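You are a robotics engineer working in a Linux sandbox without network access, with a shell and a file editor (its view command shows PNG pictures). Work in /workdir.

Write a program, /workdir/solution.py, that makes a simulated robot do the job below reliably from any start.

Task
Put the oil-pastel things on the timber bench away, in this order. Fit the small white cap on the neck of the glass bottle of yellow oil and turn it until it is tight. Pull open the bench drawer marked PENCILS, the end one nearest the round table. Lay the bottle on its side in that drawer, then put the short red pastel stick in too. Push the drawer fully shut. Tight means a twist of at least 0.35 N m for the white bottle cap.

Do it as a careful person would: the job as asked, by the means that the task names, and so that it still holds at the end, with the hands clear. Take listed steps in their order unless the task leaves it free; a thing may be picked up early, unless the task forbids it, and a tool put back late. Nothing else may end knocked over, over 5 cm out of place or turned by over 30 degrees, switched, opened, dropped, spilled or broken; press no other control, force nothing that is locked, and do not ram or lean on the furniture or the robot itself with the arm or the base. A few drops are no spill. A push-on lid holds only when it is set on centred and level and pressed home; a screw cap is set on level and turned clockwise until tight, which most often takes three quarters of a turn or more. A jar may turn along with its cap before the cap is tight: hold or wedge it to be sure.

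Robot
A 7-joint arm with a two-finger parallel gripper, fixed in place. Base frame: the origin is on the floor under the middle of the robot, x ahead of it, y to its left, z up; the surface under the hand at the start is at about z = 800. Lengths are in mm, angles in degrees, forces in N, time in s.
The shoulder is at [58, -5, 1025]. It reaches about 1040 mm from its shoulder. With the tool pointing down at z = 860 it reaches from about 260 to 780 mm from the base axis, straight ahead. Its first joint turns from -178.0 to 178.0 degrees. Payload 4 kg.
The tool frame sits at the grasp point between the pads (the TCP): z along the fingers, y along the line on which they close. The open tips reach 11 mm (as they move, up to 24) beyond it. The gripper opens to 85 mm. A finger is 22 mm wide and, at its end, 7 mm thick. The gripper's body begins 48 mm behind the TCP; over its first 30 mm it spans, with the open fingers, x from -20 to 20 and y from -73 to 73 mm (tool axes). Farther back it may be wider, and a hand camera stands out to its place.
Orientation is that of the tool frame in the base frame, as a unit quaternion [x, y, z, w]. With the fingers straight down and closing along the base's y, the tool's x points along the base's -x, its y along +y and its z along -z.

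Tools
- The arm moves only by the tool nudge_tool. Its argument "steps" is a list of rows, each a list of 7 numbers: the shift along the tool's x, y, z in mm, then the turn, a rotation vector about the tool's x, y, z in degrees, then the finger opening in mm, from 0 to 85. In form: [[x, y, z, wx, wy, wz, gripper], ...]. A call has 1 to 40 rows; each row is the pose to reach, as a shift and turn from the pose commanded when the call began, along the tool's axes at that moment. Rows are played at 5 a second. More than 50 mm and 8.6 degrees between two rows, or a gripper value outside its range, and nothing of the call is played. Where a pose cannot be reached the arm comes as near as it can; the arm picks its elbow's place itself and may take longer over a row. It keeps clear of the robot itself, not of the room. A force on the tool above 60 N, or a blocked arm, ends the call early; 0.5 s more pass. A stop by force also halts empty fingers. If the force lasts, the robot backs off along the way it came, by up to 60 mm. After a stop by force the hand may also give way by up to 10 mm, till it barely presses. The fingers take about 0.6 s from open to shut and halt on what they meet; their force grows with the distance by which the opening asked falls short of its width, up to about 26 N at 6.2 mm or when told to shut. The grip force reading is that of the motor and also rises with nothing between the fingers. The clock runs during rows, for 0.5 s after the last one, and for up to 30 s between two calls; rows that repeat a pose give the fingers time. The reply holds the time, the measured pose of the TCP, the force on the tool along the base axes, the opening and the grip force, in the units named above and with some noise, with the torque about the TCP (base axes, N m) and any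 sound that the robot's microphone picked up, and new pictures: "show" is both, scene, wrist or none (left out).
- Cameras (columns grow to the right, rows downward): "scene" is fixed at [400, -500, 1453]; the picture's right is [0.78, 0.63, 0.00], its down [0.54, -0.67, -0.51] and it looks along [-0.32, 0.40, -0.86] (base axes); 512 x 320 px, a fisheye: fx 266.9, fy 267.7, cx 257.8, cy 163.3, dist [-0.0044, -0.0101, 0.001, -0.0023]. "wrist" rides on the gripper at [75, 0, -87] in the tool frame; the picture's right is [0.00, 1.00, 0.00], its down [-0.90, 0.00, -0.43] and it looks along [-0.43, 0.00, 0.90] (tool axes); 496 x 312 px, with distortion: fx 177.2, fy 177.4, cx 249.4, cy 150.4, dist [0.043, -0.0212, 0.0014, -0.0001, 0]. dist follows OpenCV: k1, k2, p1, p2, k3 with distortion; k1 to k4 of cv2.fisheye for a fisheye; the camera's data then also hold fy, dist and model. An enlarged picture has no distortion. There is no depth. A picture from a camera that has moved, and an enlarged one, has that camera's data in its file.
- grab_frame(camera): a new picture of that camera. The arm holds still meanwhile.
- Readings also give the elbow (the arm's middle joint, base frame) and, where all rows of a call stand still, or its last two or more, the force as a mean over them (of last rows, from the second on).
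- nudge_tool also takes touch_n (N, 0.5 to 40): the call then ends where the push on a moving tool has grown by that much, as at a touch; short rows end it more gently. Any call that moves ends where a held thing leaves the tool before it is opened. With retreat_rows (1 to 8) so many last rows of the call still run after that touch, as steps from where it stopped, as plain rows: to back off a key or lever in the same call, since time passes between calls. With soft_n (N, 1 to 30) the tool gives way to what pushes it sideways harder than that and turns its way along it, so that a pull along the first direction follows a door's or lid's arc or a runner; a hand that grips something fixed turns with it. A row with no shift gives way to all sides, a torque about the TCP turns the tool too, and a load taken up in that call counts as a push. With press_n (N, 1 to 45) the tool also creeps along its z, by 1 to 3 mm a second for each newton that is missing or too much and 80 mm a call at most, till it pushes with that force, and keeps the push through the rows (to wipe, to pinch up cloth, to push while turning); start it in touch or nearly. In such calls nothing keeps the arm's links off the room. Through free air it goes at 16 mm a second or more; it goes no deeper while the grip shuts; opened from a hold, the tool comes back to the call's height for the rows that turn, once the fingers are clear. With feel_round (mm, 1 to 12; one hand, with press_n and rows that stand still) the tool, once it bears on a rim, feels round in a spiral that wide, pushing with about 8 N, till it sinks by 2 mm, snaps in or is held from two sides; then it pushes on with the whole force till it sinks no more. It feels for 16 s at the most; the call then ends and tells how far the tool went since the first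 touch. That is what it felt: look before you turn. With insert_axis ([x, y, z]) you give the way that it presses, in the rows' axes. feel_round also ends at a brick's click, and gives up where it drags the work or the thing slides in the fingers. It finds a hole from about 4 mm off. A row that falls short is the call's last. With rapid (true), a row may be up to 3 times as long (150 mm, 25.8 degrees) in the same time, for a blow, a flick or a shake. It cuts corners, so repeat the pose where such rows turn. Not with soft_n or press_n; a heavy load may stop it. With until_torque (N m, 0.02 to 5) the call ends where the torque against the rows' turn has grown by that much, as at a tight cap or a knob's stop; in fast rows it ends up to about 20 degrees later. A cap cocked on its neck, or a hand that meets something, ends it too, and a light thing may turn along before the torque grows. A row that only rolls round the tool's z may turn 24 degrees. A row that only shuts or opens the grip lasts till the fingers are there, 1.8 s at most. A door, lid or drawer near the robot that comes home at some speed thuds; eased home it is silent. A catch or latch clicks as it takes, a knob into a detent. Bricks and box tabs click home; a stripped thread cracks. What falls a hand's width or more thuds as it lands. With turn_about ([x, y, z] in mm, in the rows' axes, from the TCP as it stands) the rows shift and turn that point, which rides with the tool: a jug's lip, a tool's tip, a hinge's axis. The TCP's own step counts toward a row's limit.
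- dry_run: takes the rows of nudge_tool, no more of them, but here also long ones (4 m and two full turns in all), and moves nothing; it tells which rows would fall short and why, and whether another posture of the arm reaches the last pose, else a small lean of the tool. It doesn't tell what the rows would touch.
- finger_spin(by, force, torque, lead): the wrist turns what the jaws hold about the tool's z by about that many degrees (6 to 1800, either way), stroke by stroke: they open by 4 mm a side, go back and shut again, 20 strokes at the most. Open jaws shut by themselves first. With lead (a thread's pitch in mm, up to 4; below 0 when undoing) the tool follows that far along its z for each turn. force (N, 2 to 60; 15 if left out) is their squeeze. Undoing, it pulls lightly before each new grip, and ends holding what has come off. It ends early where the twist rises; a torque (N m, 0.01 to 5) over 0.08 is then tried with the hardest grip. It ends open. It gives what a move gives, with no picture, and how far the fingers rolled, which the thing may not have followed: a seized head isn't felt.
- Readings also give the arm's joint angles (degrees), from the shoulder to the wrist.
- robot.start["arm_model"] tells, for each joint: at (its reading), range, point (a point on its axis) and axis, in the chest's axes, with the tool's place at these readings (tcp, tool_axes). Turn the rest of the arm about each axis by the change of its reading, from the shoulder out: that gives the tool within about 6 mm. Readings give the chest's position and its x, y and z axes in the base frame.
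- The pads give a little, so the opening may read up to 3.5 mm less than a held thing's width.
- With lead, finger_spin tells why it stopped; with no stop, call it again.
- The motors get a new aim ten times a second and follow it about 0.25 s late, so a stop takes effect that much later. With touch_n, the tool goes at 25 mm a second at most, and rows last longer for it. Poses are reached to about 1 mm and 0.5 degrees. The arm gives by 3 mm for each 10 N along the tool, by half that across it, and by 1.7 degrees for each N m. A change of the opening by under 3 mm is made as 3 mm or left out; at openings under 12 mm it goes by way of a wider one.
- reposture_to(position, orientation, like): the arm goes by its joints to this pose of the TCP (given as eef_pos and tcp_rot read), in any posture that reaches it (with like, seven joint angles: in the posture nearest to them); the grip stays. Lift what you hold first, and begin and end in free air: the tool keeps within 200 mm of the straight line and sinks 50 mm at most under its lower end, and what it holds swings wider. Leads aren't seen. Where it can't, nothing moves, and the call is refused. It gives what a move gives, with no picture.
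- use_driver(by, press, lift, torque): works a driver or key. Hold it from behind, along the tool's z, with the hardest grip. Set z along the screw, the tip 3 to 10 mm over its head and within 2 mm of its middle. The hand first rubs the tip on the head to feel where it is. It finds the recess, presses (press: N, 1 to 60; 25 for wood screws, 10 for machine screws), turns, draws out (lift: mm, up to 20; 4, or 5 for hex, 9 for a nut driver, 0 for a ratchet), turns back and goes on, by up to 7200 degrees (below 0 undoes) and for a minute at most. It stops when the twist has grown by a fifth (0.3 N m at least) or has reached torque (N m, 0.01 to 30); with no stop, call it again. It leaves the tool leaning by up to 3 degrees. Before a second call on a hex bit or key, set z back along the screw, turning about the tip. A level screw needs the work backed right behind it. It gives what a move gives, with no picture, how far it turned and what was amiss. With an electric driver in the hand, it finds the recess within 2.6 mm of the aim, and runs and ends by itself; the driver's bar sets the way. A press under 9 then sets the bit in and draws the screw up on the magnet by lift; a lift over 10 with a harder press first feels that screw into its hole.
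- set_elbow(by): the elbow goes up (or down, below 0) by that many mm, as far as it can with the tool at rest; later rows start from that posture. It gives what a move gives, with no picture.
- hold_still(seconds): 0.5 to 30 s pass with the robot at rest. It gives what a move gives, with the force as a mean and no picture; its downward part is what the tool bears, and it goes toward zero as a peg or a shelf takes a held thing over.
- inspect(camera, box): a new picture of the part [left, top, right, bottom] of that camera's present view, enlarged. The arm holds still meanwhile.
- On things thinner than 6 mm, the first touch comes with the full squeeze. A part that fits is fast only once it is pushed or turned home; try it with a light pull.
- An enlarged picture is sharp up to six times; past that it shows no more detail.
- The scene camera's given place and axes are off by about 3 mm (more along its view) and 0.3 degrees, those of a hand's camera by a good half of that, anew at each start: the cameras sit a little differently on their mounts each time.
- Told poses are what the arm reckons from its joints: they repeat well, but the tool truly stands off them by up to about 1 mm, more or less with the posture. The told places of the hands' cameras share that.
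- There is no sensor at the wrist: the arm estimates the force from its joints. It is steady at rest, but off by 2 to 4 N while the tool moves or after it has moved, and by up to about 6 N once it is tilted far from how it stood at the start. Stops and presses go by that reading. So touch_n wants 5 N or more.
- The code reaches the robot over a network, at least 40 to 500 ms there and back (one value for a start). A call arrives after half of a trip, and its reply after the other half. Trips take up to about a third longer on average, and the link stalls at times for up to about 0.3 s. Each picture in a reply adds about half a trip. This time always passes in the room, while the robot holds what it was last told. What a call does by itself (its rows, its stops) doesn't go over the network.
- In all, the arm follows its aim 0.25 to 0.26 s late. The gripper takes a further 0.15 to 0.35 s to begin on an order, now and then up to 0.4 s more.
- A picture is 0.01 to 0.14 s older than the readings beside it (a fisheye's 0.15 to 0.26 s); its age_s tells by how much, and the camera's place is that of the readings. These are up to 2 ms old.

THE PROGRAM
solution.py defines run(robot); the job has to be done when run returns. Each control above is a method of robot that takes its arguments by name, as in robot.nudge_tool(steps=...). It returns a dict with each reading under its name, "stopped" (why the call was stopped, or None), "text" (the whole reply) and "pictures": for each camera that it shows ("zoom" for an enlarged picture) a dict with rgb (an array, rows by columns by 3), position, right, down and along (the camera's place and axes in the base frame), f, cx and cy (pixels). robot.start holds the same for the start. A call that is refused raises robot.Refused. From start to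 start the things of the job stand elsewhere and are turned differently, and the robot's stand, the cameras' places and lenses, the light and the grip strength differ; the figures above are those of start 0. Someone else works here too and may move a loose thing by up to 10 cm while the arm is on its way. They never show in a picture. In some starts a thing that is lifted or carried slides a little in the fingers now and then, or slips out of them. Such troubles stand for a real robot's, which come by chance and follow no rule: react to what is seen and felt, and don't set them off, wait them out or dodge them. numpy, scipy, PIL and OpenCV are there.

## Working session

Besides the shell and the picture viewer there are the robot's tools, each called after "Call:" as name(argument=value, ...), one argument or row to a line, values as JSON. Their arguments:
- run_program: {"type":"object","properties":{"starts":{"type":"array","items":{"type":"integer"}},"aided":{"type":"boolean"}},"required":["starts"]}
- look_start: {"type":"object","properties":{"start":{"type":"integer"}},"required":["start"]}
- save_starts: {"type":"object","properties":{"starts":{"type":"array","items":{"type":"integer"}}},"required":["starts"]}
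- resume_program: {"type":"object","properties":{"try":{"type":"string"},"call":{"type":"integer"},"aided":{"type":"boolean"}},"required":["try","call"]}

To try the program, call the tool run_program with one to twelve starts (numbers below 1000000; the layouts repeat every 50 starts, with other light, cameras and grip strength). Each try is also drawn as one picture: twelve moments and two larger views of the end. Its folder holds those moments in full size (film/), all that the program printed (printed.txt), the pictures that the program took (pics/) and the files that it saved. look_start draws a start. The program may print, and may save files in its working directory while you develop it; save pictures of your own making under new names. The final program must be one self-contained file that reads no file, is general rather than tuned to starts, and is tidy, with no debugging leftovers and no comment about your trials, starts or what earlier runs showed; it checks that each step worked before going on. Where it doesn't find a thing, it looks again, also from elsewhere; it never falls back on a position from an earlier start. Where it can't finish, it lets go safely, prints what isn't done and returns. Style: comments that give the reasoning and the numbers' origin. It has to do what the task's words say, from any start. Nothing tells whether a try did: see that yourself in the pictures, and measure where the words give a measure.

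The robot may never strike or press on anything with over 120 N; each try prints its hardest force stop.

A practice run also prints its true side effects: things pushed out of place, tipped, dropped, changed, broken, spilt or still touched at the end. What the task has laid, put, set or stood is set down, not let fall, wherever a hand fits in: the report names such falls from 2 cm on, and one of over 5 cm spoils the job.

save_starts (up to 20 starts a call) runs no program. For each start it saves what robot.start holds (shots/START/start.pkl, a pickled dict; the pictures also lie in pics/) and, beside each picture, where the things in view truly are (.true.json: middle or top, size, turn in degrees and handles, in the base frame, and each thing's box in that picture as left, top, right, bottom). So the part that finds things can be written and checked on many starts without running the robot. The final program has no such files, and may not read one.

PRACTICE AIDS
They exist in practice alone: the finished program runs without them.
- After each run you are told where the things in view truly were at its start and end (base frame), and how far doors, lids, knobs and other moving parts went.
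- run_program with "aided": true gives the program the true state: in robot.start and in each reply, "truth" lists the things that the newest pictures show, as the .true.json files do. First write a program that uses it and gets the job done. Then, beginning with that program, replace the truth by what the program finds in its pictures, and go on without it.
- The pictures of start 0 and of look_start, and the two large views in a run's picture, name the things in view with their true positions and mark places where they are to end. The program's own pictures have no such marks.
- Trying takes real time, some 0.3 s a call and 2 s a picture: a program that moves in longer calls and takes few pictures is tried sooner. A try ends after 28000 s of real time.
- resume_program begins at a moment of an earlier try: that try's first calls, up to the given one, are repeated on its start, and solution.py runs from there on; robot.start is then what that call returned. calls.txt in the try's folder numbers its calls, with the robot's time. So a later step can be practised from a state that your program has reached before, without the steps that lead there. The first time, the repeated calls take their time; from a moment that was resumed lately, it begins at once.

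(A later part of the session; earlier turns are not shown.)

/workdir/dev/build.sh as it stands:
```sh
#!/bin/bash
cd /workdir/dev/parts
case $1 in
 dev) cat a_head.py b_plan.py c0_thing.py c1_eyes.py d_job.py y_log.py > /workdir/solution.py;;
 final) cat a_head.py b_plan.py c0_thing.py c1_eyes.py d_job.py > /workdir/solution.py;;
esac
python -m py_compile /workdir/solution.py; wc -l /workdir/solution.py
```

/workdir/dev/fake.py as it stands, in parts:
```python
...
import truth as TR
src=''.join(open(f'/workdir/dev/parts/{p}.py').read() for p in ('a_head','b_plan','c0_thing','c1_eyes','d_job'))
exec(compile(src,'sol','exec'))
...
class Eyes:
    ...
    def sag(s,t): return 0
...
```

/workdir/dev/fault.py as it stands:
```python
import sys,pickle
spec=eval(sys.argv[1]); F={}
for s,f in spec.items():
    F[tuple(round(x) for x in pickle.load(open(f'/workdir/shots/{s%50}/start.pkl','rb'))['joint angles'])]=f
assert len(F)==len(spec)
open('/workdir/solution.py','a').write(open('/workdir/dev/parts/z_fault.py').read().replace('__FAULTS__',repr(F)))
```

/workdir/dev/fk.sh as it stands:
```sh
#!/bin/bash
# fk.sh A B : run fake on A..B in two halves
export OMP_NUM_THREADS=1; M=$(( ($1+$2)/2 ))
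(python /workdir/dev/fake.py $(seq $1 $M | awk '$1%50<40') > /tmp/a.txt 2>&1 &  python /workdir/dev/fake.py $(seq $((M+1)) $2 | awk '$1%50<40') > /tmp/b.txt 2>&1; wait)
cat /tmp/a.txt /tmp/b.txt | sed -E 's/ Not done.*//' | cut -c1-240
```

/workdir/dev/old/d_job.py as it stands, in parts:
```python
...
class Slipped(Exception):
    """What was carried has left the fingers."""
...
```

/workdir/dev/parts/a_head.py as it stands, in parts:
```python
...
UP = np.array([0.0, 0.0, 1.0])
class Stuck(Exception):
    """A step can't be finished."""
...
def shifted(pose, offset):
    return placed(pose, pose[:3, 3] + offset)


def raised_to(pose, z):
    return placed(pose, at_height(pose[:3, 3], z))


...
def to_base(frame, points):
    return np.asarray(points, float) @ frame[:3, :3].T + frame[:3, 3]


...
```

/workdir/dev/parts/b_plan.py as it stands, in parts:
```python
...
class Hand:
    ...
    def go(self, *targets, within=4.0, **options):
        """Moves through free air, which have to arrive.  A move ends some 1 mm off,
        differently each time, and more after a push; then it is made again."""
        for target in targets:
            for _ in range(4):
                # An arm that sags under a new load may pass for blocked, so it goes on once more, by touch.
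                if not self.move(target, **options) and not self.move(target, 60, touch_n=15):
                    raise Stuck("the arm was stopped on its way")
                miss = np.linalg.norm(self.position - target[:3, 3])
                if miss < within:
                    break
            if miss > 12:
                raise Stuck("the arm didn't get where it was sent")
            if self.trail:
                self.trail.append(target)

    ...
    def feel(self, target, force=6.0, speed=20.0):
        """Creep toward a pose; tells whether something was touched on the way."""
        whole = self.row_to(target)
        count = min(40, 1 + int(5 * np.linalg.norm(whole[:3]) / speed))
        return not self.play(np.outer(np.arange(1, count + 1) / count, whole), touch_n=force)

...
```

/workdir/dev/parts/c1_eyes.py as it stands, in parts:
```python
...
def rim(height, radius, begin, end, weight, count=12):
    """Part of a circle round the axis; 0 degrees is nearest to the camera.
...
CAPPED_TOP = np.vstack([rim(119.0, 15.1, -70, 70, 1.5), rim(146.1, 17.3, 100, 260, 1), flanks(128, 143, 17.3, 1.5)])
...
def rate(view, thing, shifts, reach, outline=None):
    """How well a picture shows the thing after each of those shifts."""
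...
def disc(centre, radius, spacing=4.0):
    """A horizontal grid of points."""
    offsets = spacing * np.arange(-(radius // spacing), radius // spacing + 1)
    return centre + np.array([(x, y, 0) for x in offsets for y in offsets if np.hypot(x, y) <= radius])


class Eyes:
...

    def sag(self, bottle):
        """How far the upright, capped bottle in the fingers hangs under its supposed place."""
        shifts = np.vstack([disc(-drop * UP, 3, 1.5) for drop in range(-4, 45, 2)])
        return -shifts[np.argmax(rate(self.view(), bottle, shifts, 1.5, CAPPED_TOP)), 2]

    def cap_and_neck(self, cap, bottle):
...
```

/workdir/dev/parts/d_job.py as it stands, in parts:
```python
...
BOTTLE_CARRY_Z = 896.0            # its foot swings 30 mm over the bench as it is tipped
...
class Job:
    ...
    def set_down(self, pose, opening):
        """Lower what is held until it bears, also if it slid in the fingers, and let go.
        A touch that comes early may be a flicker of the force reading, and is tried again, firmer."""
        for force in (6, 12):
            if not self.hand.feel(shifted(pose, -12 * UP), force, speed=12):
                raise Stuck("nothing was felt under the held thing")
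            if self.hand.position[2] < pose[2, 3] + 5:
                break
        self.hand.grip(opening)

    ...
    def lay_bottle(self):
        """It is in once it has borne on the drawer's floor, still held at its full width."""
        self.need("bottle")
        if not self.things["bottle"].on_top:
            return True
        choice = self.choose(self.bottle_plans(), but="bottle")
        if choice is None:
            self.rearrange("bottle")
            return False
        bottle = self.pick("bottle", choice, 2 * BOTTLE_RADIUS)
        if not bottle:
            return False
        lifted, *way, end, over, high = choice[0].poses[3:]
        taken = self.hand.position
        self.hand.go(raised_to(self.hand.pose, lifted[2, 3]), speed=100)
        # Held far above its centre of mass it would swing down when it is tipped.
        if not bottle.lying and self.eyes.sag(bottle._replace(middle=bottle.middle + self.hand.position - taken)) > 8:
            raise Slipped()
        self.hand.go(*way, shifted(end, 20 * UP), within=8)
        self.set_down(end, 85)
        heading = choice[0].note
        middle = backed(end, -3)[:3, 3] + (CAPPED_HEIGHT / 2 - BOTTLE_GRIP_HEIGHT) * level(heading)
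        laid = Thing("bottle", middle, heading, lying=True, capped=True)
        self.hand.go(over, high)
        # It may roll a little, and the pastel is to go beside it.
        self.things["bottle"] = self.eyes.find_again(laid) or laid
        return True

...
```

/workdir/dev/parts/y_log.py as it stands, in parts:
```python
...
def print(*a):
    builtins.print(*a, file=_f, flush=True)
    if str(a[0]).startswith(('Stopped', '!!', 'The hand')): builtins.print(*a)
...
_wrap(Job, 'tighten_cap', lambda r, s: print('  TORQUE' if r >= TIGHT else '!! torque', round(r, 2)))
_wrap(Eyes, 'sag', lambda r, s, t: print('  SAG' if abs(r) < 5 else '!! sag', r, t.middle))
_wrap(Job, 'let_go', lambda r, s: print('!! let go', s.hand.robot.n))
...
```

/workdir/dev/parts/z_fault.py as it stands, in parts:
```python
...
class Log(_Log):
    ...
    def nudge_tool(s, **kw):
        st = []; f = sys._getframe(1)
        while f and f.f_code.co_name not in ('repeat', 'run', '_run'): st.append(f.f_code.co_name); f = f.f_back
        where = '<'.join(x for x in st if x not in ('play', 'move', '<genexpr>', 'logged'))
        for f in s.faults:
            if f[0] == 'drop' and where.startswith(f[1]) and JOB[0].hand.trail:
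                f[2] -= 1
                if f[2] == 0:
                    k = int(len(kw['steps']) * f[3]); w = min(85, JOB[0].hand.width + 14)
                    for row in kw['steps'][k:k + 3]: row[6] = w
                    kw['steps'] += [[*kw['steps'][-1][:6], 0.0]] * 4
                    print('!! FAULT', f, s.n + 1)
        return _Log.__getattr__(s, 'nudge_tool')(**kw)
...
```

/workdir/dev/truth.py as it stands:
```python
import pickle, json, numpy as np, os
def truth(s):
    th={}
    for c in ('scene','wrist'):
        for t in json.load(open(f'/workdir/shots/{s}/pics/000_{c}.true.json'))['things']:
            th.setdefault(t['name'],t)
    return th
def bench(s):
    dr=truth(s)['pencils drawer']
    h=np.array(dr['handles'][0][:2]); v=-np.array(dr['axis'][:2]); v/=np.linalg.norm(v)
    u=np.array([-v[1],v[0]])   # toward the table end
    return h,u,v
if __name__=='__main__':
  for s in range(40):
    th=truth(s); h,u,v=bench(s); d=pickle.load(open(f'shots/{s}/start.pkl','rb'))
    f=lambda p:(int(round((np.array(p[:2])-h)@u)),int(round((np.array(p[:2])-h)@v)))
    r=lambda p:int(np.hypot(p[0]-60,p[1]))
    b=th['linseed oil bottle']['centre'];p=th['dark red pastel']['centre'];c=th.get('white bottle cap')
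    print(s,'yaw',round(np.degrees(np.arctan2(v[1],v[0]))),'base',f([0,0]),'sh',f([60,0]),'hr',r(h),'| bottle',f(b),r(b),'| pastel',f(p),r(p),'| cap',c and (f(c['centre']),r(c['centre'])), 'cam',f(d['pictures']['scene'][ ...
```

```bash
cd /workdir; for s in 2 3 4 6 7 8 9; do echo == $s; grep -B1 -A1 'feel<slide_drawer<shut' runs/031_start$s/log.txt | cut -c1-400; done; sed -n '/^137 /,/^150 /p' runs/031_start4/log.txt | cut -c1-200; grep -h TORQ runs/031_start9/log.txt; grep -c . /dev/null; for s in 2 3 4 5 6 7 8 9; do echo $s $(grep -h -i 'TORQ' runs/031_start$s/log.txt); done
```

```text
== 2
234 t418 nudge_tool<slide_drawer<shut_drawer p [320.9, -401.4, 692.9] F [-1.9, 5.8, 0.8] M [0.25, 0.2, 0.08] w 9.7 39.0 j [1, 83, 26, 111, 86, 43, 85] 
235 t423 nudge_tool<feel<slide_drawer<shut_drawer p [321.0, -417.2, 692.9] F [-1.9, 6.9, 0.2] M [0.01, 0.38, -0.29] w 9.7 39.3 j [0, 83, 27, 110, 87, 42, 85] stopped in row 22: the force on the tool changed by as much as was asked; the commanded pose now lies on the row's line, as far along as the tool got
236 t426 nudge_tool<grip<slide_drawer<shut_drawer p [321.0, -417.3, 692.9] F [-0.6, 2.3, 0.0] M [0.0, 0.2, -0.03] w 36.4 0.1 j [0, 83, 27, 110, 87, 42, 85] mean force: [-0.59, 2.92, -0.32]
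== 3
206 t344 nudge_tool<slide_drawer<shut_drawer p [624.7, 150.7, 694.0] F [-6.1, -3.8, -0.1] M [-0.04, -0.43, -0.01] w 9.6 36.8 j [-34, 84, -28, 96, -87, 42, 82] 
207 t349 nudge_tool<feel<slide_drawer<shut_drawer p [635.2, 161.2, 693.9] F [-4.4, -2.0, -1.1] M [0.04, -0.67, -0.62] w 9.6 36.4 j [-32, 84, -29, 95, -88, 42, 82] stopped in row 21: the force on the tool changed by as much as was asked; the commanded pose now lies on the row's line, as far along as the tool got
208 t350 nudge_tool<grip<slide_drawer<shut_drawer p [635.2, 161.2, 693.9] F [-3.1, -1.7, -1.2] M [0.24, -0.5, -0.31] w 36.4 0.1 j [-32, 84, -29, 95, -88, 42, 82] mean force: [-3.3, -1.72, -1.49]
== 4
194 t384 nudge_tool<slide_drawer<shut_drawer p [613.2, -200.4, 692.8] F [-3.3, 3.6, 4.0] M [0.29, -0.09, 0.35] w 9.6 38.5 j [21, 80, 18, 90, 80, 54, 98] 
195 t390 nudge_tool<feel<slide_drawer<shut_drawer p [613.2, -216.7, 692.8] F [-0.2, 0.4, 2.2] M [0.41, 0.06, -0.3] w 9.6 38.9 j [20, 80, 19, 90, 82, 52, 97] heard: thud|stopped in row 23: the force on the tool changed by as much as was asked; the commanded pose now lies on the row's line, as far along as the tool got
196 t391 nudge_tool<grip<slide_drawer<shut_drawer p [613.6, -216.6, 692.0] F [0.5, -0.2, 2.6] M [0.42, -0.02, -0.08] w 36.3 0.1 j [20, 81, 19, 89, 81, 53, 98] mean force: [0.27, 0.01, 2.6]
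== 6
215 t359 nudge_tool<slide_drawer<shut_drawer p [573.7, 293.5, 695.4] F [-2.8, 0.8, 0.0] M [-0.58, 0.59, -0.35] w 9.5 33.8 j [73, 76, 27, 91, 66, 38, -73] 
216 t365 nudge_tool<feel<slide_drawer<shut_drawer p [586.2, 281.3, 695.4] F [-0.4, -0.7, -0.4] M [-0.47, 0.35, -0.06] w 9.5 33.7 j [72, 76, 27, 91, 67, 37, -73] heard: thud|stopped in row 25: the force on the tool changed by as much as was asked; the commanded pose now lies on the row's line, as far along as the tool got
217 t367 nudge_tool<grip<slide_drawer<shut_drawer p [587.0, 281.7, 697.5] F [4.3, -0.2, -1.9] M [-0.42, 0.05, 0.04] w 36.5 0.0 j [71, 76, 27, 90, 66, 38, -72] mean force: [3.14, -0.32, -2.65]
== 7
197 t352 nudge_tool<slide_drawer<shut_drawer p [502.8, 318.6, 694.0] F [-7.0, -0.5, 0.6] M [-0.07, -0.28, -0.11] w 9.7 45.1 j [60, 67, -2, 101, 90, 53, -62] 
198 t358 nudge_tool<feel<slide_drawer<shut_drawer p [520.9, 318.7, 693.9] F [-5.2, -1.7, 0.3] M [-0.09, -0.02, 0.16] w 9.7 44.8 j [58, 67, -2, 99, 90, 52, -59] heard: thud|stopped in row 24: the force on the tool changed by as much as was asked; the commanded pose now lies on the row's line, as far along as the tool got
199 t359 nudge_tool<grip<slide_drawer<shut_drawer p [521.2, 321.2, 694.6] F [-2.7, -0.8, -0.5] M [0.03, -0.1, 0.1] w 35.9 0.1 j [58, 67, -2, 99, 90, 52, -59] mean force: [-3.17, -1.13, -0.37]
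== 8
178 t326 nudge_tool<slide_drawer<shut_drawer p [240.5, 450.0, 693.1] F [1.3, -5.1, -0.5] M [-0.16, 0.19, -0.42] w 9.5 30.9 j [15, 83, -21, 105, -79, 51, -97] 
179 t331 nudge_tool<feel<slide_drawer<shut_drawer p [240.6, 467.2, 693.2] F [1.9, -3.3, -1.3] M [-0.1, 0.13, -0.14] w 9.5 30.7 j [16, 83, -21, 103, -79, 50, -99] stopped in row 23: the force on the tool changed by as much as was asked; the commanded pose now lies on the row's line, as far along as the tool got
180 t333 nudge_tool<grip<slide_drawer<shut_drawer p [238.1, 467.7, 693.2] F [-0.8, 0.6, -1.5] M [-0.02, 0.04, -0.19] w 36.4 0.1 j [17, 83, -22, 103, -79, 50, -99] mean force: [-0.07, -0.39, -1.38]
== 9
232 t411 nudge_tool<slide_drawer<shut_drawer p [579.8, -126.3, 693.3] F [-1.8, 2.2, -4.3] M [0.16, 0.17, 0.29] w 9.7 23.9 j [43, 84, 33, 105, 84, 37, -89] 
233 t417 nudge_tool<feel<slide_drawer<shut_drawer p [591.6, -138.2, 693.3] F [0.1, 1.7, 0.4] M [0.34, 0.18, 0.05] w 9.7 23.4 j [41, 84, 34, 104, 86, 36, -88] stopped in row 24: the force on the tool changed by as much as was asked; the commanded pose now lies on the row's line, as far along as the tool got
234 t420 nudge_tool<grip<slide_drawer<shut_drawer p [591.7, -138.0, 692.4] F [2.0, -1.2, 0.0] M [0.21, 0.19, -0.1] w 36.3 0.1 j [42, 85, 34, 103, 86, 37, -89] mean force: [0.9, -1.2, -1.01]
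137 t263 nudge_tool<go<let_go p [474.6, -411.8, 1020.3] F [-0.8, -2.1, 2.9] M [0.55, -0.11, 0.14] w 84.5 0.1 j [-50, 35, -42, 117, 110, 74, -137] 
!! let go 137
138 t271 reposture<travel<travel<look_from_above<need<lay_bottle p [477.6, -373.6, 1166.9] F [-0.2, -0.1, 1.7] M [0.07, 0.15, 0.02] w 84.5 0.0 j [-44, 12, -2, 79, 1, 58, -1] 
139 PIC view<need<lay_bottle
140 PIC zoom<close_look<find<need<lay_bottle
  LOOK bottle [ 484.3 -447.3  873.5] 0  score 0.53 change 1.0 err [0.3 1.7] tilt 0
141 PIC zoom<close_look<find<need<lay_bottle
  LOOK bottle [ 481.4 -473.5  829. ] 85 lying score 0.43 change 8.0 err [ -2.6 -24.5] tilt 0
142 PIC zoom<close_look<find<need<lay_bottle
  LOOK bottle [ 771.2 -169.5  667. ] 623 lying score 0.27 change 82.5 err [287.2 279.5] tilt 0
143 t285 reposture<travel<travel<pick<lay_bottle p [346.3, -402.3, 1071.6] F [0.3, -1.3, 0.8] M [0.16, -0.06, -0.06] w 84.2 0.0 j [-46, 18, -21, 98, 54, 69, -71] 
144 t289 reposture<travel<travel<pick<lay_bottle p [461.6, -355.2, 1020.1] F [-0.5, 0.0, 2.6] M [0.39, 0.01, 0.11] w 84.2 0.1 j [-47, 34, -47, 122, 106, 82, -141] 
145 t290 nudge_tool<grip<pick<lay_bottle p [461.5, -355.2, 1020.3] F [-0.5, 0.0, 2.5] M [0.39, 0.01, 0.13] w 84.2 0.2 j [-47, 34, -47, 122, 106, 82, -141] mean force: [-0.49, 0.02, 2.48]
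146 PIC zoom<close_look<find_again<look_again<look_again<pick<lay_bottle
  LOOK bottle [ 483.3 -447.8  873. ] 0  score 0.66 change 1.2 err [-0.7  1.2] tilt 0
147 t293 nudge_tool<go<pick<lay_bottle p [461.1, -353.4, 900.1] F [0.0, -0.7, 2.2] M [0.42, 0.01, 0.02] w 84.2 0.1 j [-40, 53, -39, 126, 116, 91, -159] 
148 PIC zoom<close_look<find_again<look_again<look_again<pick<lay_bottle
  LOOK bottle [ 483.8 -449.   872.2] 0  score 0.60 change 1.5 err [-0.2 -0. ] tilt 0
149 t294 nudge_tool<go<pick<lay_bottle p [461.1, -357.1, 899.2] F [0.2, 0.2, 3.1] M [0.44, 0.11, -0.07] w 84.2 0.1 j [-41, 53, -39, 126, 117, 91, -159] 
150 t296 nudge_tool<go<pick<lay_bottle p [471.8, -397.0, 882.8] F [0.0, 0.1, 1.9] M [0.21, 0.0, 0.19] w 84.5 0.0 j [-44, 55, -36, 122, 122, 87, -156] 
  TORQUE 0.35
  TORQUE 0.5
0
2 TORQUE 0.39 TORQUE 0.42
3 TORQUE 0.52
4 TORQUE 0.55
5 TORQUE 0.42 TORQUE 0.46
6 TORQUE 0.41 TORQUE 0.48
7 TORQUE 0.54
8 TORQUE 0.42 TORQUE 0.5
9 TORQUE 0.35 TORQUE 0.5
```

```bash
cd /workdir; cp -r dev/parts dev/old/parts_031; python - <<'E'
import re
def sub(f,a,b):
    s=open(f).read(); assert s.count(a)==1,(f,a,s.count(a)); open(f,'w').write(s.replace(a,b))
P='dev/parts/'
sub(P+'c1_eyes.py','''    def sag(self, bottle):
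        """How far the upright, capped bottle in the fingers hangs under its supposed place."""
        shifts = np.vstack([disc(-drop * UP, 3, 1.5) for drop in range(-4, 45, 2)])
        return -shifts[np.argmax(rate(self.view(), bottle, shifts, 1.5, CAPPED_TOP)), 2]
''','''    def sag(self, bottle, gripped):
        """How far the capped bottle, which stood as given when it was gripped from that pose,
        has since slid toward its foot.  The picture is read as if the hand were still there."""
        view, back = self.view(), gripped @ np.linalg.inv(self.hand.pose)
        view.position, view.axes = to_base(back, view.position), back[:3, :3] @ view.axes
        shifts = np.vstack([disc(-drop * UP, 4.5, 1.5) for drop in range(-4, 45, 2)])
        return -shifts[np.argmax(rate(view, bottle, shifts, 1.5, CAPPED_TOP)), 2]
''')
sub(P+'d_job.py','''        lifted, *way, end, over, high = choice[0].poses[3:]
        taken = self.hand.position
        self.hand.go(raised_to(self.hand.pose, lifted[2, 3]), speed=100)
        # Held far above its centre of mass it would swing down when it is tipped.
        if not bottle.lying and self.eyes.sag(bottle._replace(middle=bottle.middle + self.hand.position - taken)) > 8:
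            raise Slipped()
        self.hand.go(*way, shifted(end, 20 * UP), within=8)
        self.set_down(end, 85)
''','''        *way, end, over, high = choice[0].poses[4:]
        gripped = self.hand.pose
        for poses, speed in ([raised_to(gripped, BOTTLE_CARRY_Z)], 100), (way, 200):
            self.hand.go(*poses, speed=speed, within=8)
            # Held far above its centre of mass it would swing down, or its foot would meet the drawer's rim.
            if not bottle.lying and self.eyes.sag(bottle, gripped) > 10:
                raise Slipped()
        if self.hand.feel(shifted(end, 35 * UP), force=12, speed=25):
            raise Slipped()
        self.set_down(end, 85)
''')
sub(P+'d_job.py','''if not self.hand.feel(shifted(pose, -12 * UP), force, speed=12):''','''if not self.hand.feel(shifted(pose, -45 * UP), force, speed=12):''')
sub(P+'b_plan.py','''                    raise Stuck("the arm was stopped on its way")
                miss''','''                    raise Slipped() if self.trail else Stuck("the arm was stopped on its way")
                miss''')
sub(P+'y_log.py','''lambda r, s, t: print('  SAG' if abs(r) < 5 else '!! sag', r, t.middle))''','''lambda r, s, t, g: print('  SAG' if abs(r) < 7 else '!! sag', r, t.middle))''')
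sub(P+'z_fault.py','''                    for row in kw['steps'][k:k + 3]: row[6] = w
''','''                    for row in kw['steps'][k:k + f[4]]: row[6] = w
''')
E
grep -n 'sag' dev/fake.py
```

```text
24:    def sag(s,t): return 0
```

```bash
cd /workdir; sed -i 's/def sag(s,t): return 0/def sag(s,t,g): return 0/' dev/fake.py; python - <<'E'
f='dev/parts/z_fault.py'; s=open(f).read()
s=s.replace("""                    for row in kw['steps'][k:k + f[4]]: row[6] = w
""","""                    while len(kw['steps']) < k + f[4]: kw['steps'].append(list(kw['steps'][-1]))
                    for row in kw['steps'][k:k + f[4]]: row[6] = w
""")
open(f,'w').write(s)
E
dev/build.sh dev; dev/fk.sh 0 11; python dev/fault.py "{5:[('drop','go<lay_bottle',2,0.5,3)], 10:[('drop','go<lay_bottle',2,0.9,8)], 11:[('drop','go<lay_bottle',3,0.3,8)], 12:[('drop','go<lay_bottle',3,0.6,2)], 13:[('drop','go<lay_bottle',4,0.5,8)], 14:[('drop','go<lay_bottle',2,0.6,2)], 16:[('drop','go<bring_near',2,0.5,8)], 17:[('drop','go<bring_near',2,0.3,3),('drop','go<lay_bottle',2,0.9,8)]}"; python -m py_compile solution.py
```

```text
1610 /workdir/solution.py
Stopped: the cap is out of reach.
0 t240 cpu12/2 c-7 j20 B:bottle14 !!set_down<bring_near<<genexpr><rearrange c-2 j34 !!set_down<bring_near<<genexpr><rearrange c-2 j34 cap=X B:cap14 cap1 cap=X B:pastel10 cap=X B:bottle12 cap=X B:pastel10 cap=X B:bottle12 cap=X B:bottle13 ca
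Stopped: the cap is out of reach.
1 t262 cpu13/2 c-8 j21 B:bottle12 !!set_down<bring_near<<genexpr><rearrange c-2 j21 !!set_down<bring_near<<genexpr><rearrange c-2 j21 cap=X B:cap13 cap1 cap=X B:pastel18 cap=X B:pastel15 cap=X B:bottle11 cap=X B:bottle12 cap=X B:bottle13 ca
Stopped: the cap is out of reach.
2 t300 cpu14/2 c-8 j18 B:bottle15 !!set_down<bring_near<<genexpr><rearrange c-2 j31 !!set_down<bring_near<<genexpr><rearrange c-2 j31 cap=X B:cap13 cap1 cap=X B:pastel20 cap=X B:bottle12 cap=X B:pastel11 cap=X B:bottle13 cap=X B:bottle14 ca
Stopped: a step kept going wrong.
3 t1112 cpu46/2 c-2 j16 B:bottle22 !!set_down<bring_near<<genexpr><rearrange c-2 j22 !!set_down<bring_near<<genexpr><rearrange c-2 j22 cap0 lay7 lay7 lay7 lay7 lay7 lay7 lay7 lay7 lay7 lay7 lay7 lay7 lay7 lay7 lay7
Stopped: the cap is out of reach.
4 t290 cpu17/3 c-8 j17 B:bottle13 !!set_down<bring_near<<genexpr><rearrange c-2 j30 !!set_down<bring_near<<genexpr><rearrange c-2 j30 cap=X B:cap33 cap1 cap=X B:pastel15 cap=X B:pastel19 cap=X B:bottle12 cap=X B:bottle13 cap=X B:bottle15 ca
Stopped: the cap is out of reach.
5 t231 cpu13/2 c-7 j21 B:bottle14 !!set_down<bring_near<<genexpr><rearrange c-2 j33 !!set_down<bring_near<<genexpr><rearrange c-2 j33 cap=X B:cap49 cap0 cap=X B:pastel16 cap=X B:bottle13 cap=X B:pastel15 cap=X B:bottle13 cap=X B:bottle15 ca
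Stopped: the cap is out of reach.
6 t328 cpu17/2 c-8 j22 B:bottle15 !!set_down<bring_near<<genexpr><rearrange c-2 j33 !!set_down<bring_near<<genexpr><rearrange c-2 j33 cap=X B:cap20 cap0 cap=X B:pastel13 cap=X B:pastel15 cap=X B:bottle11 cap=X B:bottle12 cap=X B:bottle13 ca
Stopped: the cap is out of reach.
7 t238 cpu11/2 c-7 j18 B:bottle16 !!set_down<bring_near<<genexpr><rearrange c-2 j34 !!set_down<bring_near<<genexpr><rearrange c-2 j34 cap=X B:cap20 cap1 cap=X B:pastel10 cap=X B:bottle15 cap=X B:pastel11 cap=X B:bottle12 cap=X B:bottle13 ca
Stopped: a step kept going wrong.
8 t1196 cpu40/1 c-2 j18 B:bottle15 !!set_down<bring_near<<genexpr><rearrange c-2 j33 !!set_down<bring_near<<genexpr><rearrange c-2 j33 cap0 lay9 lay9 lay9 lay9 lay9 lay9 lay9 lay9 lay9 lay9 lay9 lay9 lay9 lay9 lay9
Stopped: the cap is out of reach.
9 t235 cpu13/2 c-7 j19 B:bottle14 !!set_down<bring_near<<genexpr><rearrange c-2 j32 !!set_down<bring_near<<genexpr><rearrange c-2 j32 cap=X B:cap19 cap1 cap=X B:pastel19 cap=X B:bottle15 cap=X B:pastel12 cap=X B:bottle14 cap=X B:bottle15 ca
Stopped: a step kept going wrong.
10 t1123 cpu42/2 c-2 j13 B:bottle16 !!set_down<bring_near<<genexpr><rearrange c-2 j41 !!set_down<bring_near<<genexpr><rearrange c-2 j41 cap0 lay7 lay7 lay7 lay7 lay7 lay7 lay7 lay7 lay7 lay7 lay7 lay7 lay7 lay7 lay7
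Stopped: the cap is out of reach.
11 t347 cpu16/2 c-7 j19 B:bottle15 !!set_down<bring_near<<genexpr><rearrange c-2 j32 !!set_down<bring_near<<genexpr><rearrange c-2 j32 cap=X B:cap15 cap0 cap=X B:pastel11 cap=X B:pastel13 cap=X B:bottle12 cap=X B:bottle13 cap=X B:bottle14 c
```

Call:
run_program(
  starts=[5,10,11,12,13,14,16,17],
  aided=true,
)

```text
start 5: the program ran to its end; ended at 366 s after 194 calls; force stops 0; side effects: none; picture: runs/032_start5/film.png
truly, at the start (base frame, mm): linseed oil bottle middle [789.0, 367.0, 871.0], turned -77.0 degrees; pencils drawer middle [747.0, 317.0, 670.0], slid to 0.0 (shut 0.0, open 340.0); dark red pastel middle [652.0, 419.0, 806.0], turned 62.0 degrees
truly, at the end (base frame, mm): pencils drawer middle [747.0, 317.0, 670.0], slid to 0.0 (shut 0.0, open 340.0)
truly, parts that move: pencils drawer slides from 0 (shut) to 340 (open) mm: 0 at the start, 0 to 300.5 on the way, 0 at the end; rags drawer slides from 0 (shut) to 340 (open) mm: 0 at the start, 0 to 0 on the way, 0 at the end
!! FAULT ['drop', 'go<lay_bottle', 0, 0.5, 3] 152
!! again bottle [403.  368.8 667. ] [379.  385.8 667. ]

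start 10: the program ran to its end; ended at 285 s after 152 calls; force stops 0; side effects: none; picture: runs/032_start10/film.png
truly, at the start (base frame, mm): linseed oil bottle middle [575.0, 255.0, 871.0], turned -150.0 degrees; pencils drawer middle [728.0, 329.0, 670.0], slid to 0.0 (shut 0.0, open 340.0); dark red pastel middle [766.0, 329.0, 806.0], turned 150.0 degrees; white bottle cap middle [551.0, 410.0, 811.0], turned -45.0 degrees
truly, at the end (base frame, mm): pencils drawer middle [728.0, 329.0, 670.0], slid to 0.0 (shut 0.0, open 340.0)
truly, parts that move: pencils drawer slides from 0 (shut) to 340 (open) mm: 0 at the start, 0 to 300.9 on the way, 0 at the end; rags drawer slides from 0 (shut) to 340 (open) mm: 0 at the start, 0 to 0 on the way, 0 at the end
!! FAULT ['drop', 'go<lay_bottle', 0, 0.9, 8] 110
!! let go 114

start 11: the program ran to its end; ended at 1262 s after 1078 calls; force stops 0; side effects: none; picture: runs/032_start11/film.png
truly, at the start (base frame, mm): linseed oil bottle middle [765.0, 480.0, 871.0], turned -36.0 degrees; pencils drawer middle [647.0, 317.0, 670.0], slid to 0.0 (shut 0.0, open 340.0); dark red pastel middle [615.0, 337.0, 806.0], turned 10.0 degrees
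truly, at the end (base frame, mm): linseed oil bottle middle [669.0, 173.0, 871.0], turned -84.0 degrees; pencils drawer middle [647.0, 317.0, 670.0], slid to 0.0 (shut 0.0, open 340.0); dark red pastel middle [615.0, 337.0, 806.0], turned 10.0 degrees; white bottle cap middle [577.0, 437.0, 811.0], turned -143.0 degrees
truly, parts that move: pencils drawer slides from 0 (shut) to 340 (open) mm: 0 at the start, 0 to 0 on the way, 0 at the end; rags drawer slides from 0 (shut) to 340 (open) mm: 0 at the start, 0 to 0 on the way, 0 at the end
!! stop 62 nudge_tool<go<cap_bottle stopped in row 1: the held thing left the tool; the commanded pose is now the measured one
!! let go 66
!! cap not on 131
!! let go 161
!! cap not on 222
!! let go 252
!! cap not on 314
!! let go 344
!! cap not on 406
!! let go 436
!! cap not on 498
!! let go 528
!! cap not on 591
!! let go 622
!! again cap [580.  468.2 811.5] [575.7 438.7 811.5]
!! pick failed cap 625
!! cap not on 685
!! let go 715
!! cap not on 772
!! let go 802
!! cap not on 865
!! let go 895
!! cap not on 955
!! let go 985
!! cap not on 1045
!! let go 1075
Stopped: a step kept going wrong. Not done: capping the bottle, opening the drawer, laying the bottle in the drawer, putting the pastel in, shutting the drawer.
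!! let go 1078

start 12: the program ran to its end; ended at 319 s after 184 calls; force stops 0; side effects: oil bottle was dropped, not set down; picture: runs/032_start12/film.png
truly, at the start (base frame, mm): linseed oil bottle middle [618.0, 584.0, 871.0], turned -130.0 degrees; pencils drawer middle [728.0, 329.0, 670.0], slid to 0.0 (shut 0.0, open 340.0); dark red pastel middle [602.0, 222.0, 806.0], turned 54.0 degrees
truly, at the end (base frame, mm): pencils drawer middle [728.0, 329.0, 670.0], slid to -0.0 (shut 0.0, open 340.0)
truly, parts that move: pencils drawer slides from 0 (shut) to 340 (open) mm: 0 at the start, 0 to 301.6 on the way, -0 at the end; rags drawer slides from 0 (shut) to 340 (open) mm: 0 at the start, 0 to 0 on the way, 0 at the end
!! FAULT ['drop', 'go<lay_bottle', 0, 0.6, 2] 137
!! let go 141

start 13: the program ran to its end; ended at 386 s after 171 calls; force stops 0; side effects: oil bottle was dropped, not set down; picture: runs/032_start13/film.png
truly, at the start (base frame, mm): linseed oil bottle middle [853.0, -26.0, 871.0], turned 47.0 degrees; pencils drawer middle [799.0, -308.0, 670.0], slid to 0.0 (shut 0.0, open 340.0); dark red pastel middle [820.0, -214.0, 806.0], turned 134.0 degrees
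truly, at the end (base frame, mm): pencils drawer middle [799.0, -308.0, 670.0], slid to -0.0 (shut 0.0, open 340.0)
truly, parts that move: pencils drawer slides from 0 (shut) to 340 (open) mm: 0 at the start, 0 to 299.8 on the way, -0 at the end; rags drawer slides from 0 (shut) to 340 (open) mm: 0 at the start, 0 to 0 on the way, 0 at the end
!! FAULT ['drop', 'go<lay_bottle', 0, 0.5, 8] 110
!! let go 114

start 14: the program ran to its end; ended at 294 s after 150 calls; force stops 0; side effects: none; picture: runs/032_start14/film.png
truly, at the start (base frame, mm): linseed oil bottle middle [902.0, -71.0, 871.0], turned 140.0 degrees; pencils drawer middle [799.0, -308.0, 670.0], slid to 0.0 (shut 0.0, open 340.0); dark red pastel middle [682.0, -277.0, 806.0], turned -95.0 degrees
truly, at the end (base frame, mm): pencils drawer middle [799.0, -308.0, 670.0], slid to 0.0 (shut 0.0, open 340.0)
truly, parts that move: pencils drawer slides from 0 (shut) to 340 (open) mm: 0 at the start, 0 to 294.8 on the way, 0 at the end; rags drawer slides from 0 (shut) to 340 (open) mm: 0 at the start, 0 to 0 on the way, 0 at the end
!! FAULT ['drop', 'go<lay_bottle', 0, 0.6, 2] 107
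!! sag 8.0 [703.1 -78.7 875. ]
!! again bottle [ 531.4 -517.8  667. ] [ 506.4 -540.8  667. ]

start 16: the program ran to its end; ended at 409 s after 194 calls; force stops 0; side effects: none; picture: runs/032_start16/film.png
truly, at the start (base frame, mm): linseed oil bottle middle [153.0, 981.0, 871.0], turned 9.0 degrees; pencils drawer middle [232.0, 697.0, 670.0], slid to 0.0 (shut 0.0, open 340.0); dark red pastel middle [202.0, 859.0, 806.0], turned -107.0 degrees
truly, at the end (base frame, mm): pencils drawer middle [232.0, 697.0, 670.0], slid to 0.0 (shut 0.0, open 340.0)
truly, parts that move: pencils drawer slides from 0 (shut) to 340 (open) mm: 0 at the start, 0 to 279.3 on the way, 0 at the end; rags drawer slides from 0 (shut) to 340 (open) mm: 0 at the start, 0 to 0 on the way, 0 at the end
!! FAULT ['drop', 'go<bring_near', 0, 0.5, 8] 29
!! let go 33

start 17: the program ran to its end; ended at 462 s after 242 calls; force stops 0; side effects: none; picture: runs/032_start17/film.png
truly, at the start (base frame, mm): linseed oil bottle middle [803.0, 360.0, 871.0], turned -27.0 degrees; pencils drawer middle [747.0, 417.0, 670.0], slid to 0.0 (shut 0.0, open 340.0); dark red pastel middle [646.0, 532.0, 806.0], turned -67.0 degrees
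truly, at the end (base frame, mm): pencils drawer middle [747.0, 417.0, 670.0], slid to -0.0 (shut 0.0, open 340.0)
truly, parts that move: pencils drawer slides from 0 (shut) to 340 (open) mm: 0 at the start, 0 to 295.8 on the way, -0 at the end; rags drawer slides from 0 (shut) to 340 (open) mm: 0 at the start, 0 to 0 on the way, 0 at the end
!! FAULT ['drop', 'go<bring_near', 0, 0.3, 3] 25
!! let go 29
!! FAULT ['drop', 'go<lay_bottle', 0, 0.9, 8] 166
!! let go 170
!! again bottle [607.8 210.2 829. ] [647.8 198.2 829. ]
!! pick failed bottle 187
```

```bash
cd /workdir; sed -n '/^56 /,/^92 /p' runs/032_start11/log.txt | cut -c1-260; cat dev/fake.py; cat dev/ends.py; cat dev/vl.py
```

```text
56 t103 nudge_tool<go<pick<cap_bottle p [529.9, 486.7, 865.7] F [0.6, 2.6, 0.9] M [-0.3, 0.07, 0.14] w 60.4 0.0 j [44, 61, -7, 39, 7, 80, 97] 
57 PIC zoom<close_look<find_again<look_again<look_again<pick<cap_bottle
  LOOK cap [530.4 486.3 811. ] 2  score 0.74 change 0.2 err [-0.6 -0.7] tilt 0
58 t106 nudge_tool<feel<pick<cap_bottle p [530.4, 486.0, 825.9] F [0.2, 0.8, 0.0] M [-0.03, 0.03, -0.04] w 60.4 0.0 j [44, 63, -6, 43, 5, 74, 98] 
59 t107 nudge_tool<go<settle<pick<cap_bottle p [530.3, 486.0, 825.9] F [0.3, 0.8, 0.0] M [-0.04, 0.05, -0.03] w 60.4 0.1 j [44, 63, -6, 43, 5, 74, 98] 
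60 t108 nudge_tool<grip<pick<cap_bottle p [530.8, 486.4, 826.0] F [0.0, 0.7, 0.2] M [0.05, 0.0, 0.01] w 34.0 23.2 j [44, 63, -6, 42, 5, 75, 98] mean force: [0.08, 0.59, 0.14]
61 t110 nudge_tool<go<cap_bottle p [530.8, 486.8, 866.1] F [0.8, 2.1, -1.2] M [-0.21, 0.18, 0.03] w 34.0 0.0 j [44, 61, -6, 39, 6, 80, 98] 
62 t110 nudge_tool<go<cap_bottle p [530.9, 486.8, 868.3] F [0.9, 2.2, -0.7] M [-0.23, 0.23, 0.07] w 4.0 3.2 j [44, 61, -6, 38, 6, 81, 98] stopped in row 1: the held thing left the tool; the commanded pose is now the measured one
!! stop 62 nudge_tool<go<cap_bottle stopped in row 1: the held thing left the tool; the commanded pose is now the measured one
63 t111 nudge_tool<grip<let_go p [530.9, 486.7, 868.2] F [0.9, 2.2, -0.7] M [-0.22, 0.23, 0.07] w 0.0 18.7 j [44, 61, -6, 38, 6, 81, 98] mean force: [0.84, 2.2, -0.8]
64 t113 nudge_tool<grip<let_go p [530.9, 486.7, 868.2] F [0.9, 2.2, -0.9] M [-0.23, 0.22, 0.06] w 30.0 0.0 j [44, 61, -6, 38, 6, 81, 98] mean force: [0.84, 2.18, -0.83]
65 t114 nudge_tool<go<let_go p [530.7, 486.8, 909.0] F [1.0, 0.9, -1.3] M [0.01, 0.15, -0.07] w 30.0 0.0 j [44, 60, -6, 33, 6, 87, 99] 
66 t117 nudge_tool<go<let_go p [499.2, 454.0, 1020.0] F [0.4, 0.6, 1.0] M [0.04, -0.04, 0.0] w 30.0 0.1 j [44, 50, -7, 35, 6, 96, 98] 
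!! let go 66
67 t123 reposture<travel<travel<look_from_above<need<cap_bottle p [528.8, 235.6, 1166.6] F [0.9, 1.8, -0.6] M [-0.27, 0.01, -0.05] w 30.0 0.0 j [26, 7, 0, 85, 0, 56, 0] 
68 PIC view<need<cap_bottle
69 PIC zoom<close_look<find<need<cap_bottle
  LOOK cap [578.7 469.  811.5] 0  score 0.77 change 2.1 err [-1.3  1. ] tilt 180
70 t131 reposture<travel<travel<pick<cap_bottle p [528.8, 424.4, 1020.0] F [0.6, 0.1, 0.8] M [-0.01, 0.17, 0.06] w 30.0 0.2 j [40, 50, -7, 35, 6, 95, 98] 
71 t133 nudge_tool<grip<pick<cap_bottle p [528.8, 424.3, 1020.1] F [0.7, -0.1, 0.6] M [0.03, 0.18, 0.05] w 60.1 0.0 j [40, 50, -7, 35, 6, 95, 98] mean force: [0.63, 0.0, 0.69]
72 PIC zoom<close_look<find_again<look_again<look_again<pick<cap_bottle
  LOOK cap [579.2 468.2 811.5] 0  score 0.77 change 0.9 err [-0.8  0.2] tilt 180
73 t135 nudge_tool<go<pick<cap_bottle p [578.3, 468.0, 896.3] F [-0.2, 0.3, 2.2] M [0.01, 0.0, 0.1] w 60.1 0.1 j [41, 67, -7, 21, 6, 93, 99] 
74 PIC zoom<close_look<find_again<look_again<look_again<pick<cap_bottle
  LOOK cap [580.  467.7 811. ] 0  score 0.77 change 1.0 err [-0.  -0.3] tilt 180
75 t136 nudge_tool<go<pick<cap_bottle p [580.6, 467.3, 896.9] F [-0.2, 0.0, 2.0] M [-0.01, 0.02, 0.06] w 60.1 0.2 j [41, 66, -7, 21, 6, 92, 99] 
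76 t137 nudge_tool<go<pick<cap_bottle p [579.8, 467.5, 865.2] F [1.4, 0.5, 0.4] M [-0.05, 0.21, 0.08] w 60.1 0.0 j [40, 66, -7, 28, 6, 86, 98] 
77 PIC zoom<close_look<find_again<look_again<look_again<pick<cap_bottle
  LOOK cap [579.7 467.5 811. ] 0  score 0.76 change 0.4 err [-0.3 -0.5] tilt 180
78 t140 nudge_tool<feel<pick<cap_bottle p [580.3, 468.0, 825.6] F [-2.2, 0.9, 1.9] M [-0.07, -0.31, 0.06] w 60.1 0.0 j [40, 68, -7, 31, 6, 81, 98] 
79 t140 nudge_tool<go<settle<pick<cap_bottle p [580.1, 467.8, 827.8] F [-2.1, 1.1, 1.2] M [-0.15, -0.28, 0.03] w 60.1 0.1 j [40, 68, -7, 31, 6, 81, 98] 
80 t141 nudge_tool<go<settle<pick<cap_bottle p [579.3, 467.7, 825.3] F [-2.0, 0.5, 1.3] M [-0.08, -0.32, 0.07] w 60.1 0.1 j [40, 68, -7, 30, 7, 82, 98] 
81 t142 nudge_tool<go<settle<pick<cap_bottle p [580.3, 467.3, 827.0] F [-0.8, 0.6, 0.1] M [-0.09, -0.12, 0.03] w 60.1 0.0 j [40, 67, -7, 32, 7, 80, 98] 
82 t144 nudge_tool<grip<pick<cap_bottle p [580.2, 467.6, 827.2] F [-1.1, 0.4, -0.2] M [-0.05, -0.18, 0.03] w 34.3 23.6 j [40, 67, -7, 32, 7, 80, 98] mean force: [-0.98, 0.52, -0.08]
83 t145 nudge_tool<go<cap_bottle p [578.7, 469.1, 866.6] F [0.2, 1.9, -0.2] M [-0.18, -0.03, 0.03] w 34.3 23.7 j [41, 67, -7, 26, 7, 88, 98] 
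84 t147 nudge_tool<go<cap_bottle p [537.0, 431.0, 994.6] F [0.5, 1.0, 1.3] M [-0.16, 0.1, 0.05] w 33.7 22.6 j [40, 51, -6, 36, 4, 93, 98] 
85 t150 nudge_tool<go<cap_bottle p [666.8, 172.4, 995.0] F [0.8, 0.8, 0.9] M [-0.04, 0.1, 0.02] w 33.7 22.7 j [14, 49, -7, 41, 6, 90, 124] 
86 PIC zoom<close_look<find_again<look_again<look_again<cap_bottle
  LOOK bottle [667.6 172.6 870.2] -48  score 0.71 change 0.6 err [-0.4 -0.4] tilt 0
87 t151 nudge_tool<go<set_cap_on<cap_bottle p [668.7, 173.4, 982.9] F [0.2, 0.2, 0.4] M [0.05, -0.04, 0.03] w 33.7 22.3 j [13, 49, -7, 42, 5, 88, 124] 
88 PIC zoom<cap_and_neck<set_cap_on<cap_bottle
  CAPNECK (array([668.7, 173.6, 968.1]), array([667.9, 172.6, 942.5])) from [668.2 173.3 966.7] [667.6 172.6 870.2] [[669.0, 174.0, 968.0], [668.0, 173.0, 871.0]]
89 t152 nudge_tool<go<settle<set_cap_on<cap_bottle p [667.4, 172.5, 972.8] F [0.5, 0.4, 1.1] M [0.03, -0.01, 0.03] w 33.7 22.7 j [13, 50, -7, 43, 6, 88, 124] 
90 t154 nudge_tool<feel<set_cap_on<cap_bottle p [667.9, 172.4, 968.5] F [-0.4, 1.2, 2.7] M [-0.18, -0.05, 0.06] w 33.7 22.1 j [13, 50, -7, 44, 6, 86, 124] stopped in row 5: the force on the tool changed by as much as was asked; the commanded pose now lies on t
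91 t155 nudge_tool<go<set_cap_on<cap_bottle p [668.0, 172.5, 976.6] F [-0.2, 2.0, 1.2] M [-0.26, -0.03, 0.02] w 33.7 22.9 j [13, 50, -7, 43, 6, 88, 124] 
92 PIC zoom<cap_and_neck<set_cap_on<cap_bottle
"""Offline kinematic stand-in for the robot, to test the planner on all layouts."""
import sys,pickle,time,numpy as np
sys.path.insert(0,'/workdir/dev')
import truth as TR
src=''.join(open(f'/workdir/dev/parts/{p}.py').read() for p in ('a_head','b_plan','c0_thing','c1_eyes','d_job'))
exec(compile(src,'sol','exec'))
class World: pass
W=World()
def rough_bench(v): return W.bench
def fit_bench(v,b): return W.bench,1
def mover(name):
    if W.move==name and W.things[name].on_top and W.rng.random()<0.35:
        W.move=None; t=W.things[name]
        for _ in range(200):
            m=t.middle+W.rng.uniform(40,100)*level(W.rng.uniform(0,360)); x,y,_=to_local(W.bench,m)
            if x>35 and y<-35 and (x<CLUTTER_X-35 or y>CLUTTER_Y+35) and apart(m,(60,0))<1000 and all(apart(m,o.middle)>80 for o in W.things.values() if o.name!=name):
                W.things[name]=t._replace(middle=m); W.log.append('MOVE:'+name); break
class Eyes:
    def __init__(s,h): s.hand=h
    def view(s): return None
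    def zoom(s,*a): return None
    def find(s,v,g): return W.things[g[0][0].name]._replace(capped=W.job.capped)
    def find_again(s,t): mover(t.name); return W.things[t.name]._replace(capped=t.capped)
    def sag(s,t,g): return 0
    def cap_and_neck(s,c,b): return c.middle,at_height(b.middle,943)
    def find_handle(s,b,e): return e
def stack():
    f=sys._getframe(1); o={}
    while f: o.setdefault(f.f_code.co_name,f.f_locals); f=f.f_back
    return o
class Fake:
    class Refused(Exception): pass
    def __init__(s,st):
        s.start=st; s.pl=Planner(st); s.q=np.array(st['joint angles']); s.t=0; s.minc=99; s.minj=99; s.w=85; s.calls=0; s.held=None; s.M=0
    def P(s): return s.pl.forward(s.q[None])[0][0]
    def reply(s,stopped=None):
        P=s.P(); s.calls+=1
        return {'eef_pos':P[:3,3].tolist(),'tcp_rot':Rotation.from_matrix(P[:3,:3]).as_quat().tolist(),'joint angles':s.q.tolist(),'grip_width':s.w,'stopped':stopped,'moment':[0,0,s.M],'force':[0,0,0]}
    def check(s,st):
        j=W.job
        if j.bench is None: return
        keep=j.things; name=s.held[0] if s.held else st.get('pick',{}).get('name') or st.get('bring_near',{}).get('name')
        j.things={k:t for k,t in W.things.items() if k!=name and not (k=='bottle' and ('cap_bottle' in st and 'rearrange' not in st and 'pick' not in st or 'lay_bottle' in st)) and not (k=='pastel' and 'put_pastel' in st) and not (k=='cap' and 'let_go' in st)}
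        ob=j.obstacles(drawer='slide_drawer' not in st); j.things=keep
        c=s.pl.clearance(s.q[None],ob,min(j.hand.opening or s.w,85))[0]; jr=s.pl.joint_room(s.q)
        if (c<-2 or jr<1) and W.warn<2: W.warn+=1; W.log.append(f"!!{'<'.join(list(st)[3:7])} c{c:.0f} j{jr:.0f}")
        s.minc=min(s.minc,c); s.minj=min(s.minj,jr)
    def nudge_tool(s,steps,**kw):
        P=s.P(); st=stack()
        steps=np.array(steps); d=np.diff(np.vstack([np.zeros(7),steps]),axis=0)
        assert len(steps)<=40,len(steps)
        assert np.linalg.norm(d[:,:3],axis=1).max()<50 and (np.linalg.norm(d[:,3:6],axis=1).max()<8.6 or abs(d[:,:5]).max()==0)
        stop=None; s.M=0.5*('press_n' in kw)
        if 'feel' in st and 'pick' not in st and 'take_handle' not in st:
            L=np.linalg.norm(steps[-1,:3]); steps=steps[np.linalg.norm(steps[:,:3],axis=1)<=L-(24 if 'slide_drawer' in st else 11)]; stop='touch'
        for k,r in enumerate(steps):
            T=P@make_pose(r[:3],Rotation.from_rotvec(r[3:6],degrees=True).as_matrix())
            q,e=s.pl.solve(T[None],s.q[None],8); s.q=q[0]; s.t+=.2
            if k%3==0 or k==len(steps)-1: s.check(st)
        g=W.job.hand.opening; s.t+=.8; P=s.P()
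        if g==0 and 'grip' in st:
            if 'pick' in st:
                s.w=st['pick']['width']; t=W.things[st['pick']['name']]
                s.held=(t.name,to_local(P,t.middle),(level(t.heading) if t.lying else UP)@P[:3,:3])
            elif 'take_handle' in st: s.w=10
        elif g>0:
            s.w=g
            if s.held:
                n,m,a=s.held; s.held=None; a=P[:3,:3]@a; m=to_base(P,m); t=W.things[n]._replace(middle=m,heading=heading_of(a),lying=abs(a[2])<.5,capped=W.job.capped)
                if m[2]>930: del W.things[n]
                else:
                    t=t.resting_on(BENCH_Z if m[2]>790 else DRAWER_FLOOR_Z)
                    if n=='bottle' and t.lying:
                        x,y,_=to_local(W.bench,t.middle); W.log.append(f'[bottle {x:.0f},{y-DRAWER_Y:.0f} h{wrapped(t.heading-W.job.inward):.0f} pull {W.job.pulled:.0f}]')
                        t=t._replace(middle=t.middle+W.rng.uniform(-18,18)*level(t.heading+90))
                    W.things[n]=t
        return s.reply(stop)
    def reposture_to(s,position,orientation,like):
        s.t+=abs(np.array(like)-s.q).max()/20; s.q=np.array(like); return s.reply()
_choose=Planner.choose
def choose(self,plans,*a,**k):
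    t=time.time(); r=_choose(self,plans,*a,**k); n=sys._getframe(2).f_code.co_name; W.tmax=max(W.tmax,time.time()-t)
    if n not in('run','look_from_above','handle_choice'):
        nm=sys._getframe(2).f_locals.get('name','')
        W.log.append((f"B:{nm}" if nm else n[:3])+('=X' if r is None else f'{r[0].cost:.0f}'))
    return r
Planner.choose=choose
_init=Job.__init__
def init(self,r): _init(self,r); W.job=self
Job.__init__=init
def setup(s,seed):
    th=TR.truth(s); h,u,v=TR.bench(s); rng=W.rng=np.random.default_rng(seed)
    W.bench=make_pose([*(h+25*v+280*u),0],np.array([[*v,0],[*u,0],[0,0,1]]).T)
    b=th['linseed oil bottle']; p=th['dark red pastel']
    W.things={'bottle':Thing('bottle',at_height(b['centre'],871.5)),'cap':Thing('cap',to_base(W.bench,(130,-97,811))),'pastel':Thing('pastel',np.array(p['centre']),p['yaw']+90,True)}
    W.move=None if seed<50 else rng.choice(['bottle','cap','pastel'])
    if seed>=100:
        while True:
            T={'bottle':Thing('bottle',to_base(W.bench,(rng.uniform(30,490),rng.uniform(-400,-22),871.5))),'cap':Thing('cap',to_base(W.bench,(130,-97,811))),
               'pastel':Thing('pastel',to_base(W.bench,(rng.uniform(30,380),rng.uniform(-580,-100),806)),rng.uniform(0,180),True)}
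            x,y,_=to_local(W.bench,T['pastel'].middle)
            if (x<CLUTTER_X-35 or y>CLUTTER_Y+35) and all(apart(t.middle,(60,0))<995 for t in T.values()) and all(apart(a.middle,b.middle)>75 for a,b in itertools.combinations(T.values(),2)): break
        W.things=T
    W.log=[]; W.warn=0; W.tmax=0
if __name__=='__main__':
    for s in map(int,sys.argv[1:]):
        setup(s%50,s); r=Fake(pickle.load(open(f'/workdir/shots/{s%50}/start.pkl','rb'))); t=time.time()
        run(r); print(s,f't{r.t:.0f} cpu{time.time()-t:.0f}/{W.tmax:.0f} c{r.minc:.0f} j{r.minj:.0f}',' '.join(W.log),flush=True)
from vl import *
import sys,re
ims=[];labs=[]
for d in sorted(glob.glob('/workdir/runs/%s_*'%sys.argv[1])):
    log=open(d+'/log.txt').read().split('\n')
    for key in sys.argv[2:]:
        hit=[i for i,l in enumerate(log) if l.endswith(key) and 'PIC zoom' in l]
        if not hit: continue
        i=hit[-1]; n=int(log[i].split()[0]); v=load(glob.glob(f'{d}/v{n:03d}_*')[0])
        m=re.search(r'score (\S+)',log[i+1]); ims.append(cv2.resize(v['pic']['rgb'],(310,195),interpolation=cv2.INTER_AREA)); labs.append(lab(v['file'])+' '+(m.group(1) if m else ''))
mont(ims,4,'/workdir/view/m.png',1,labs)
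import pickle,glob,cv2,numpy as np
def load(f):
    v=pickle.load(open(f,'rb')); v['pic']['rgb']=cv2.imdecode(v['pic']['rgb'],1); v['file']=f; return v
def files(tag,runs='0[12][0-9]_*'):
    return sorted(glob.glob(f'/workdir/runs/{runs}/v*_{tag}.pkl'))
def mont(ims,cols,out,scale=1,labels=None):
    ims=[cv2.resize(i,None,fx=scale,fy=scale,interpolation=cv2.INTER_AREA if scale<1 else cv2.INTER_CUBIC) if scale!=1 else i for i in ims]
    h=max(i.shape[0] for i in ims); w=max(i.shape[1] for i in ims); rows=-(-len(ims)//cols)
    M=np.zeros((rows*h,cols*w,3),np.uint8)
    for k,i in enumerate(ims):
        if i.ndim==2: i=np.dstack([i]*3)
        y,x=k//cols*h,k%cols*w; M[y:y+i.shape[0],x:x+i.shape[1]]=i
        if labels: cv2.putText(M,str(labels[k]),(x+2,y+12),0,0.42,(0,255,255),1)
    cv2.imwrite(out,M[...,::-1])
def lab(f): p=f.split('/'); return p[-2].split('start')[1]+':'+p[-1][1:4]
```

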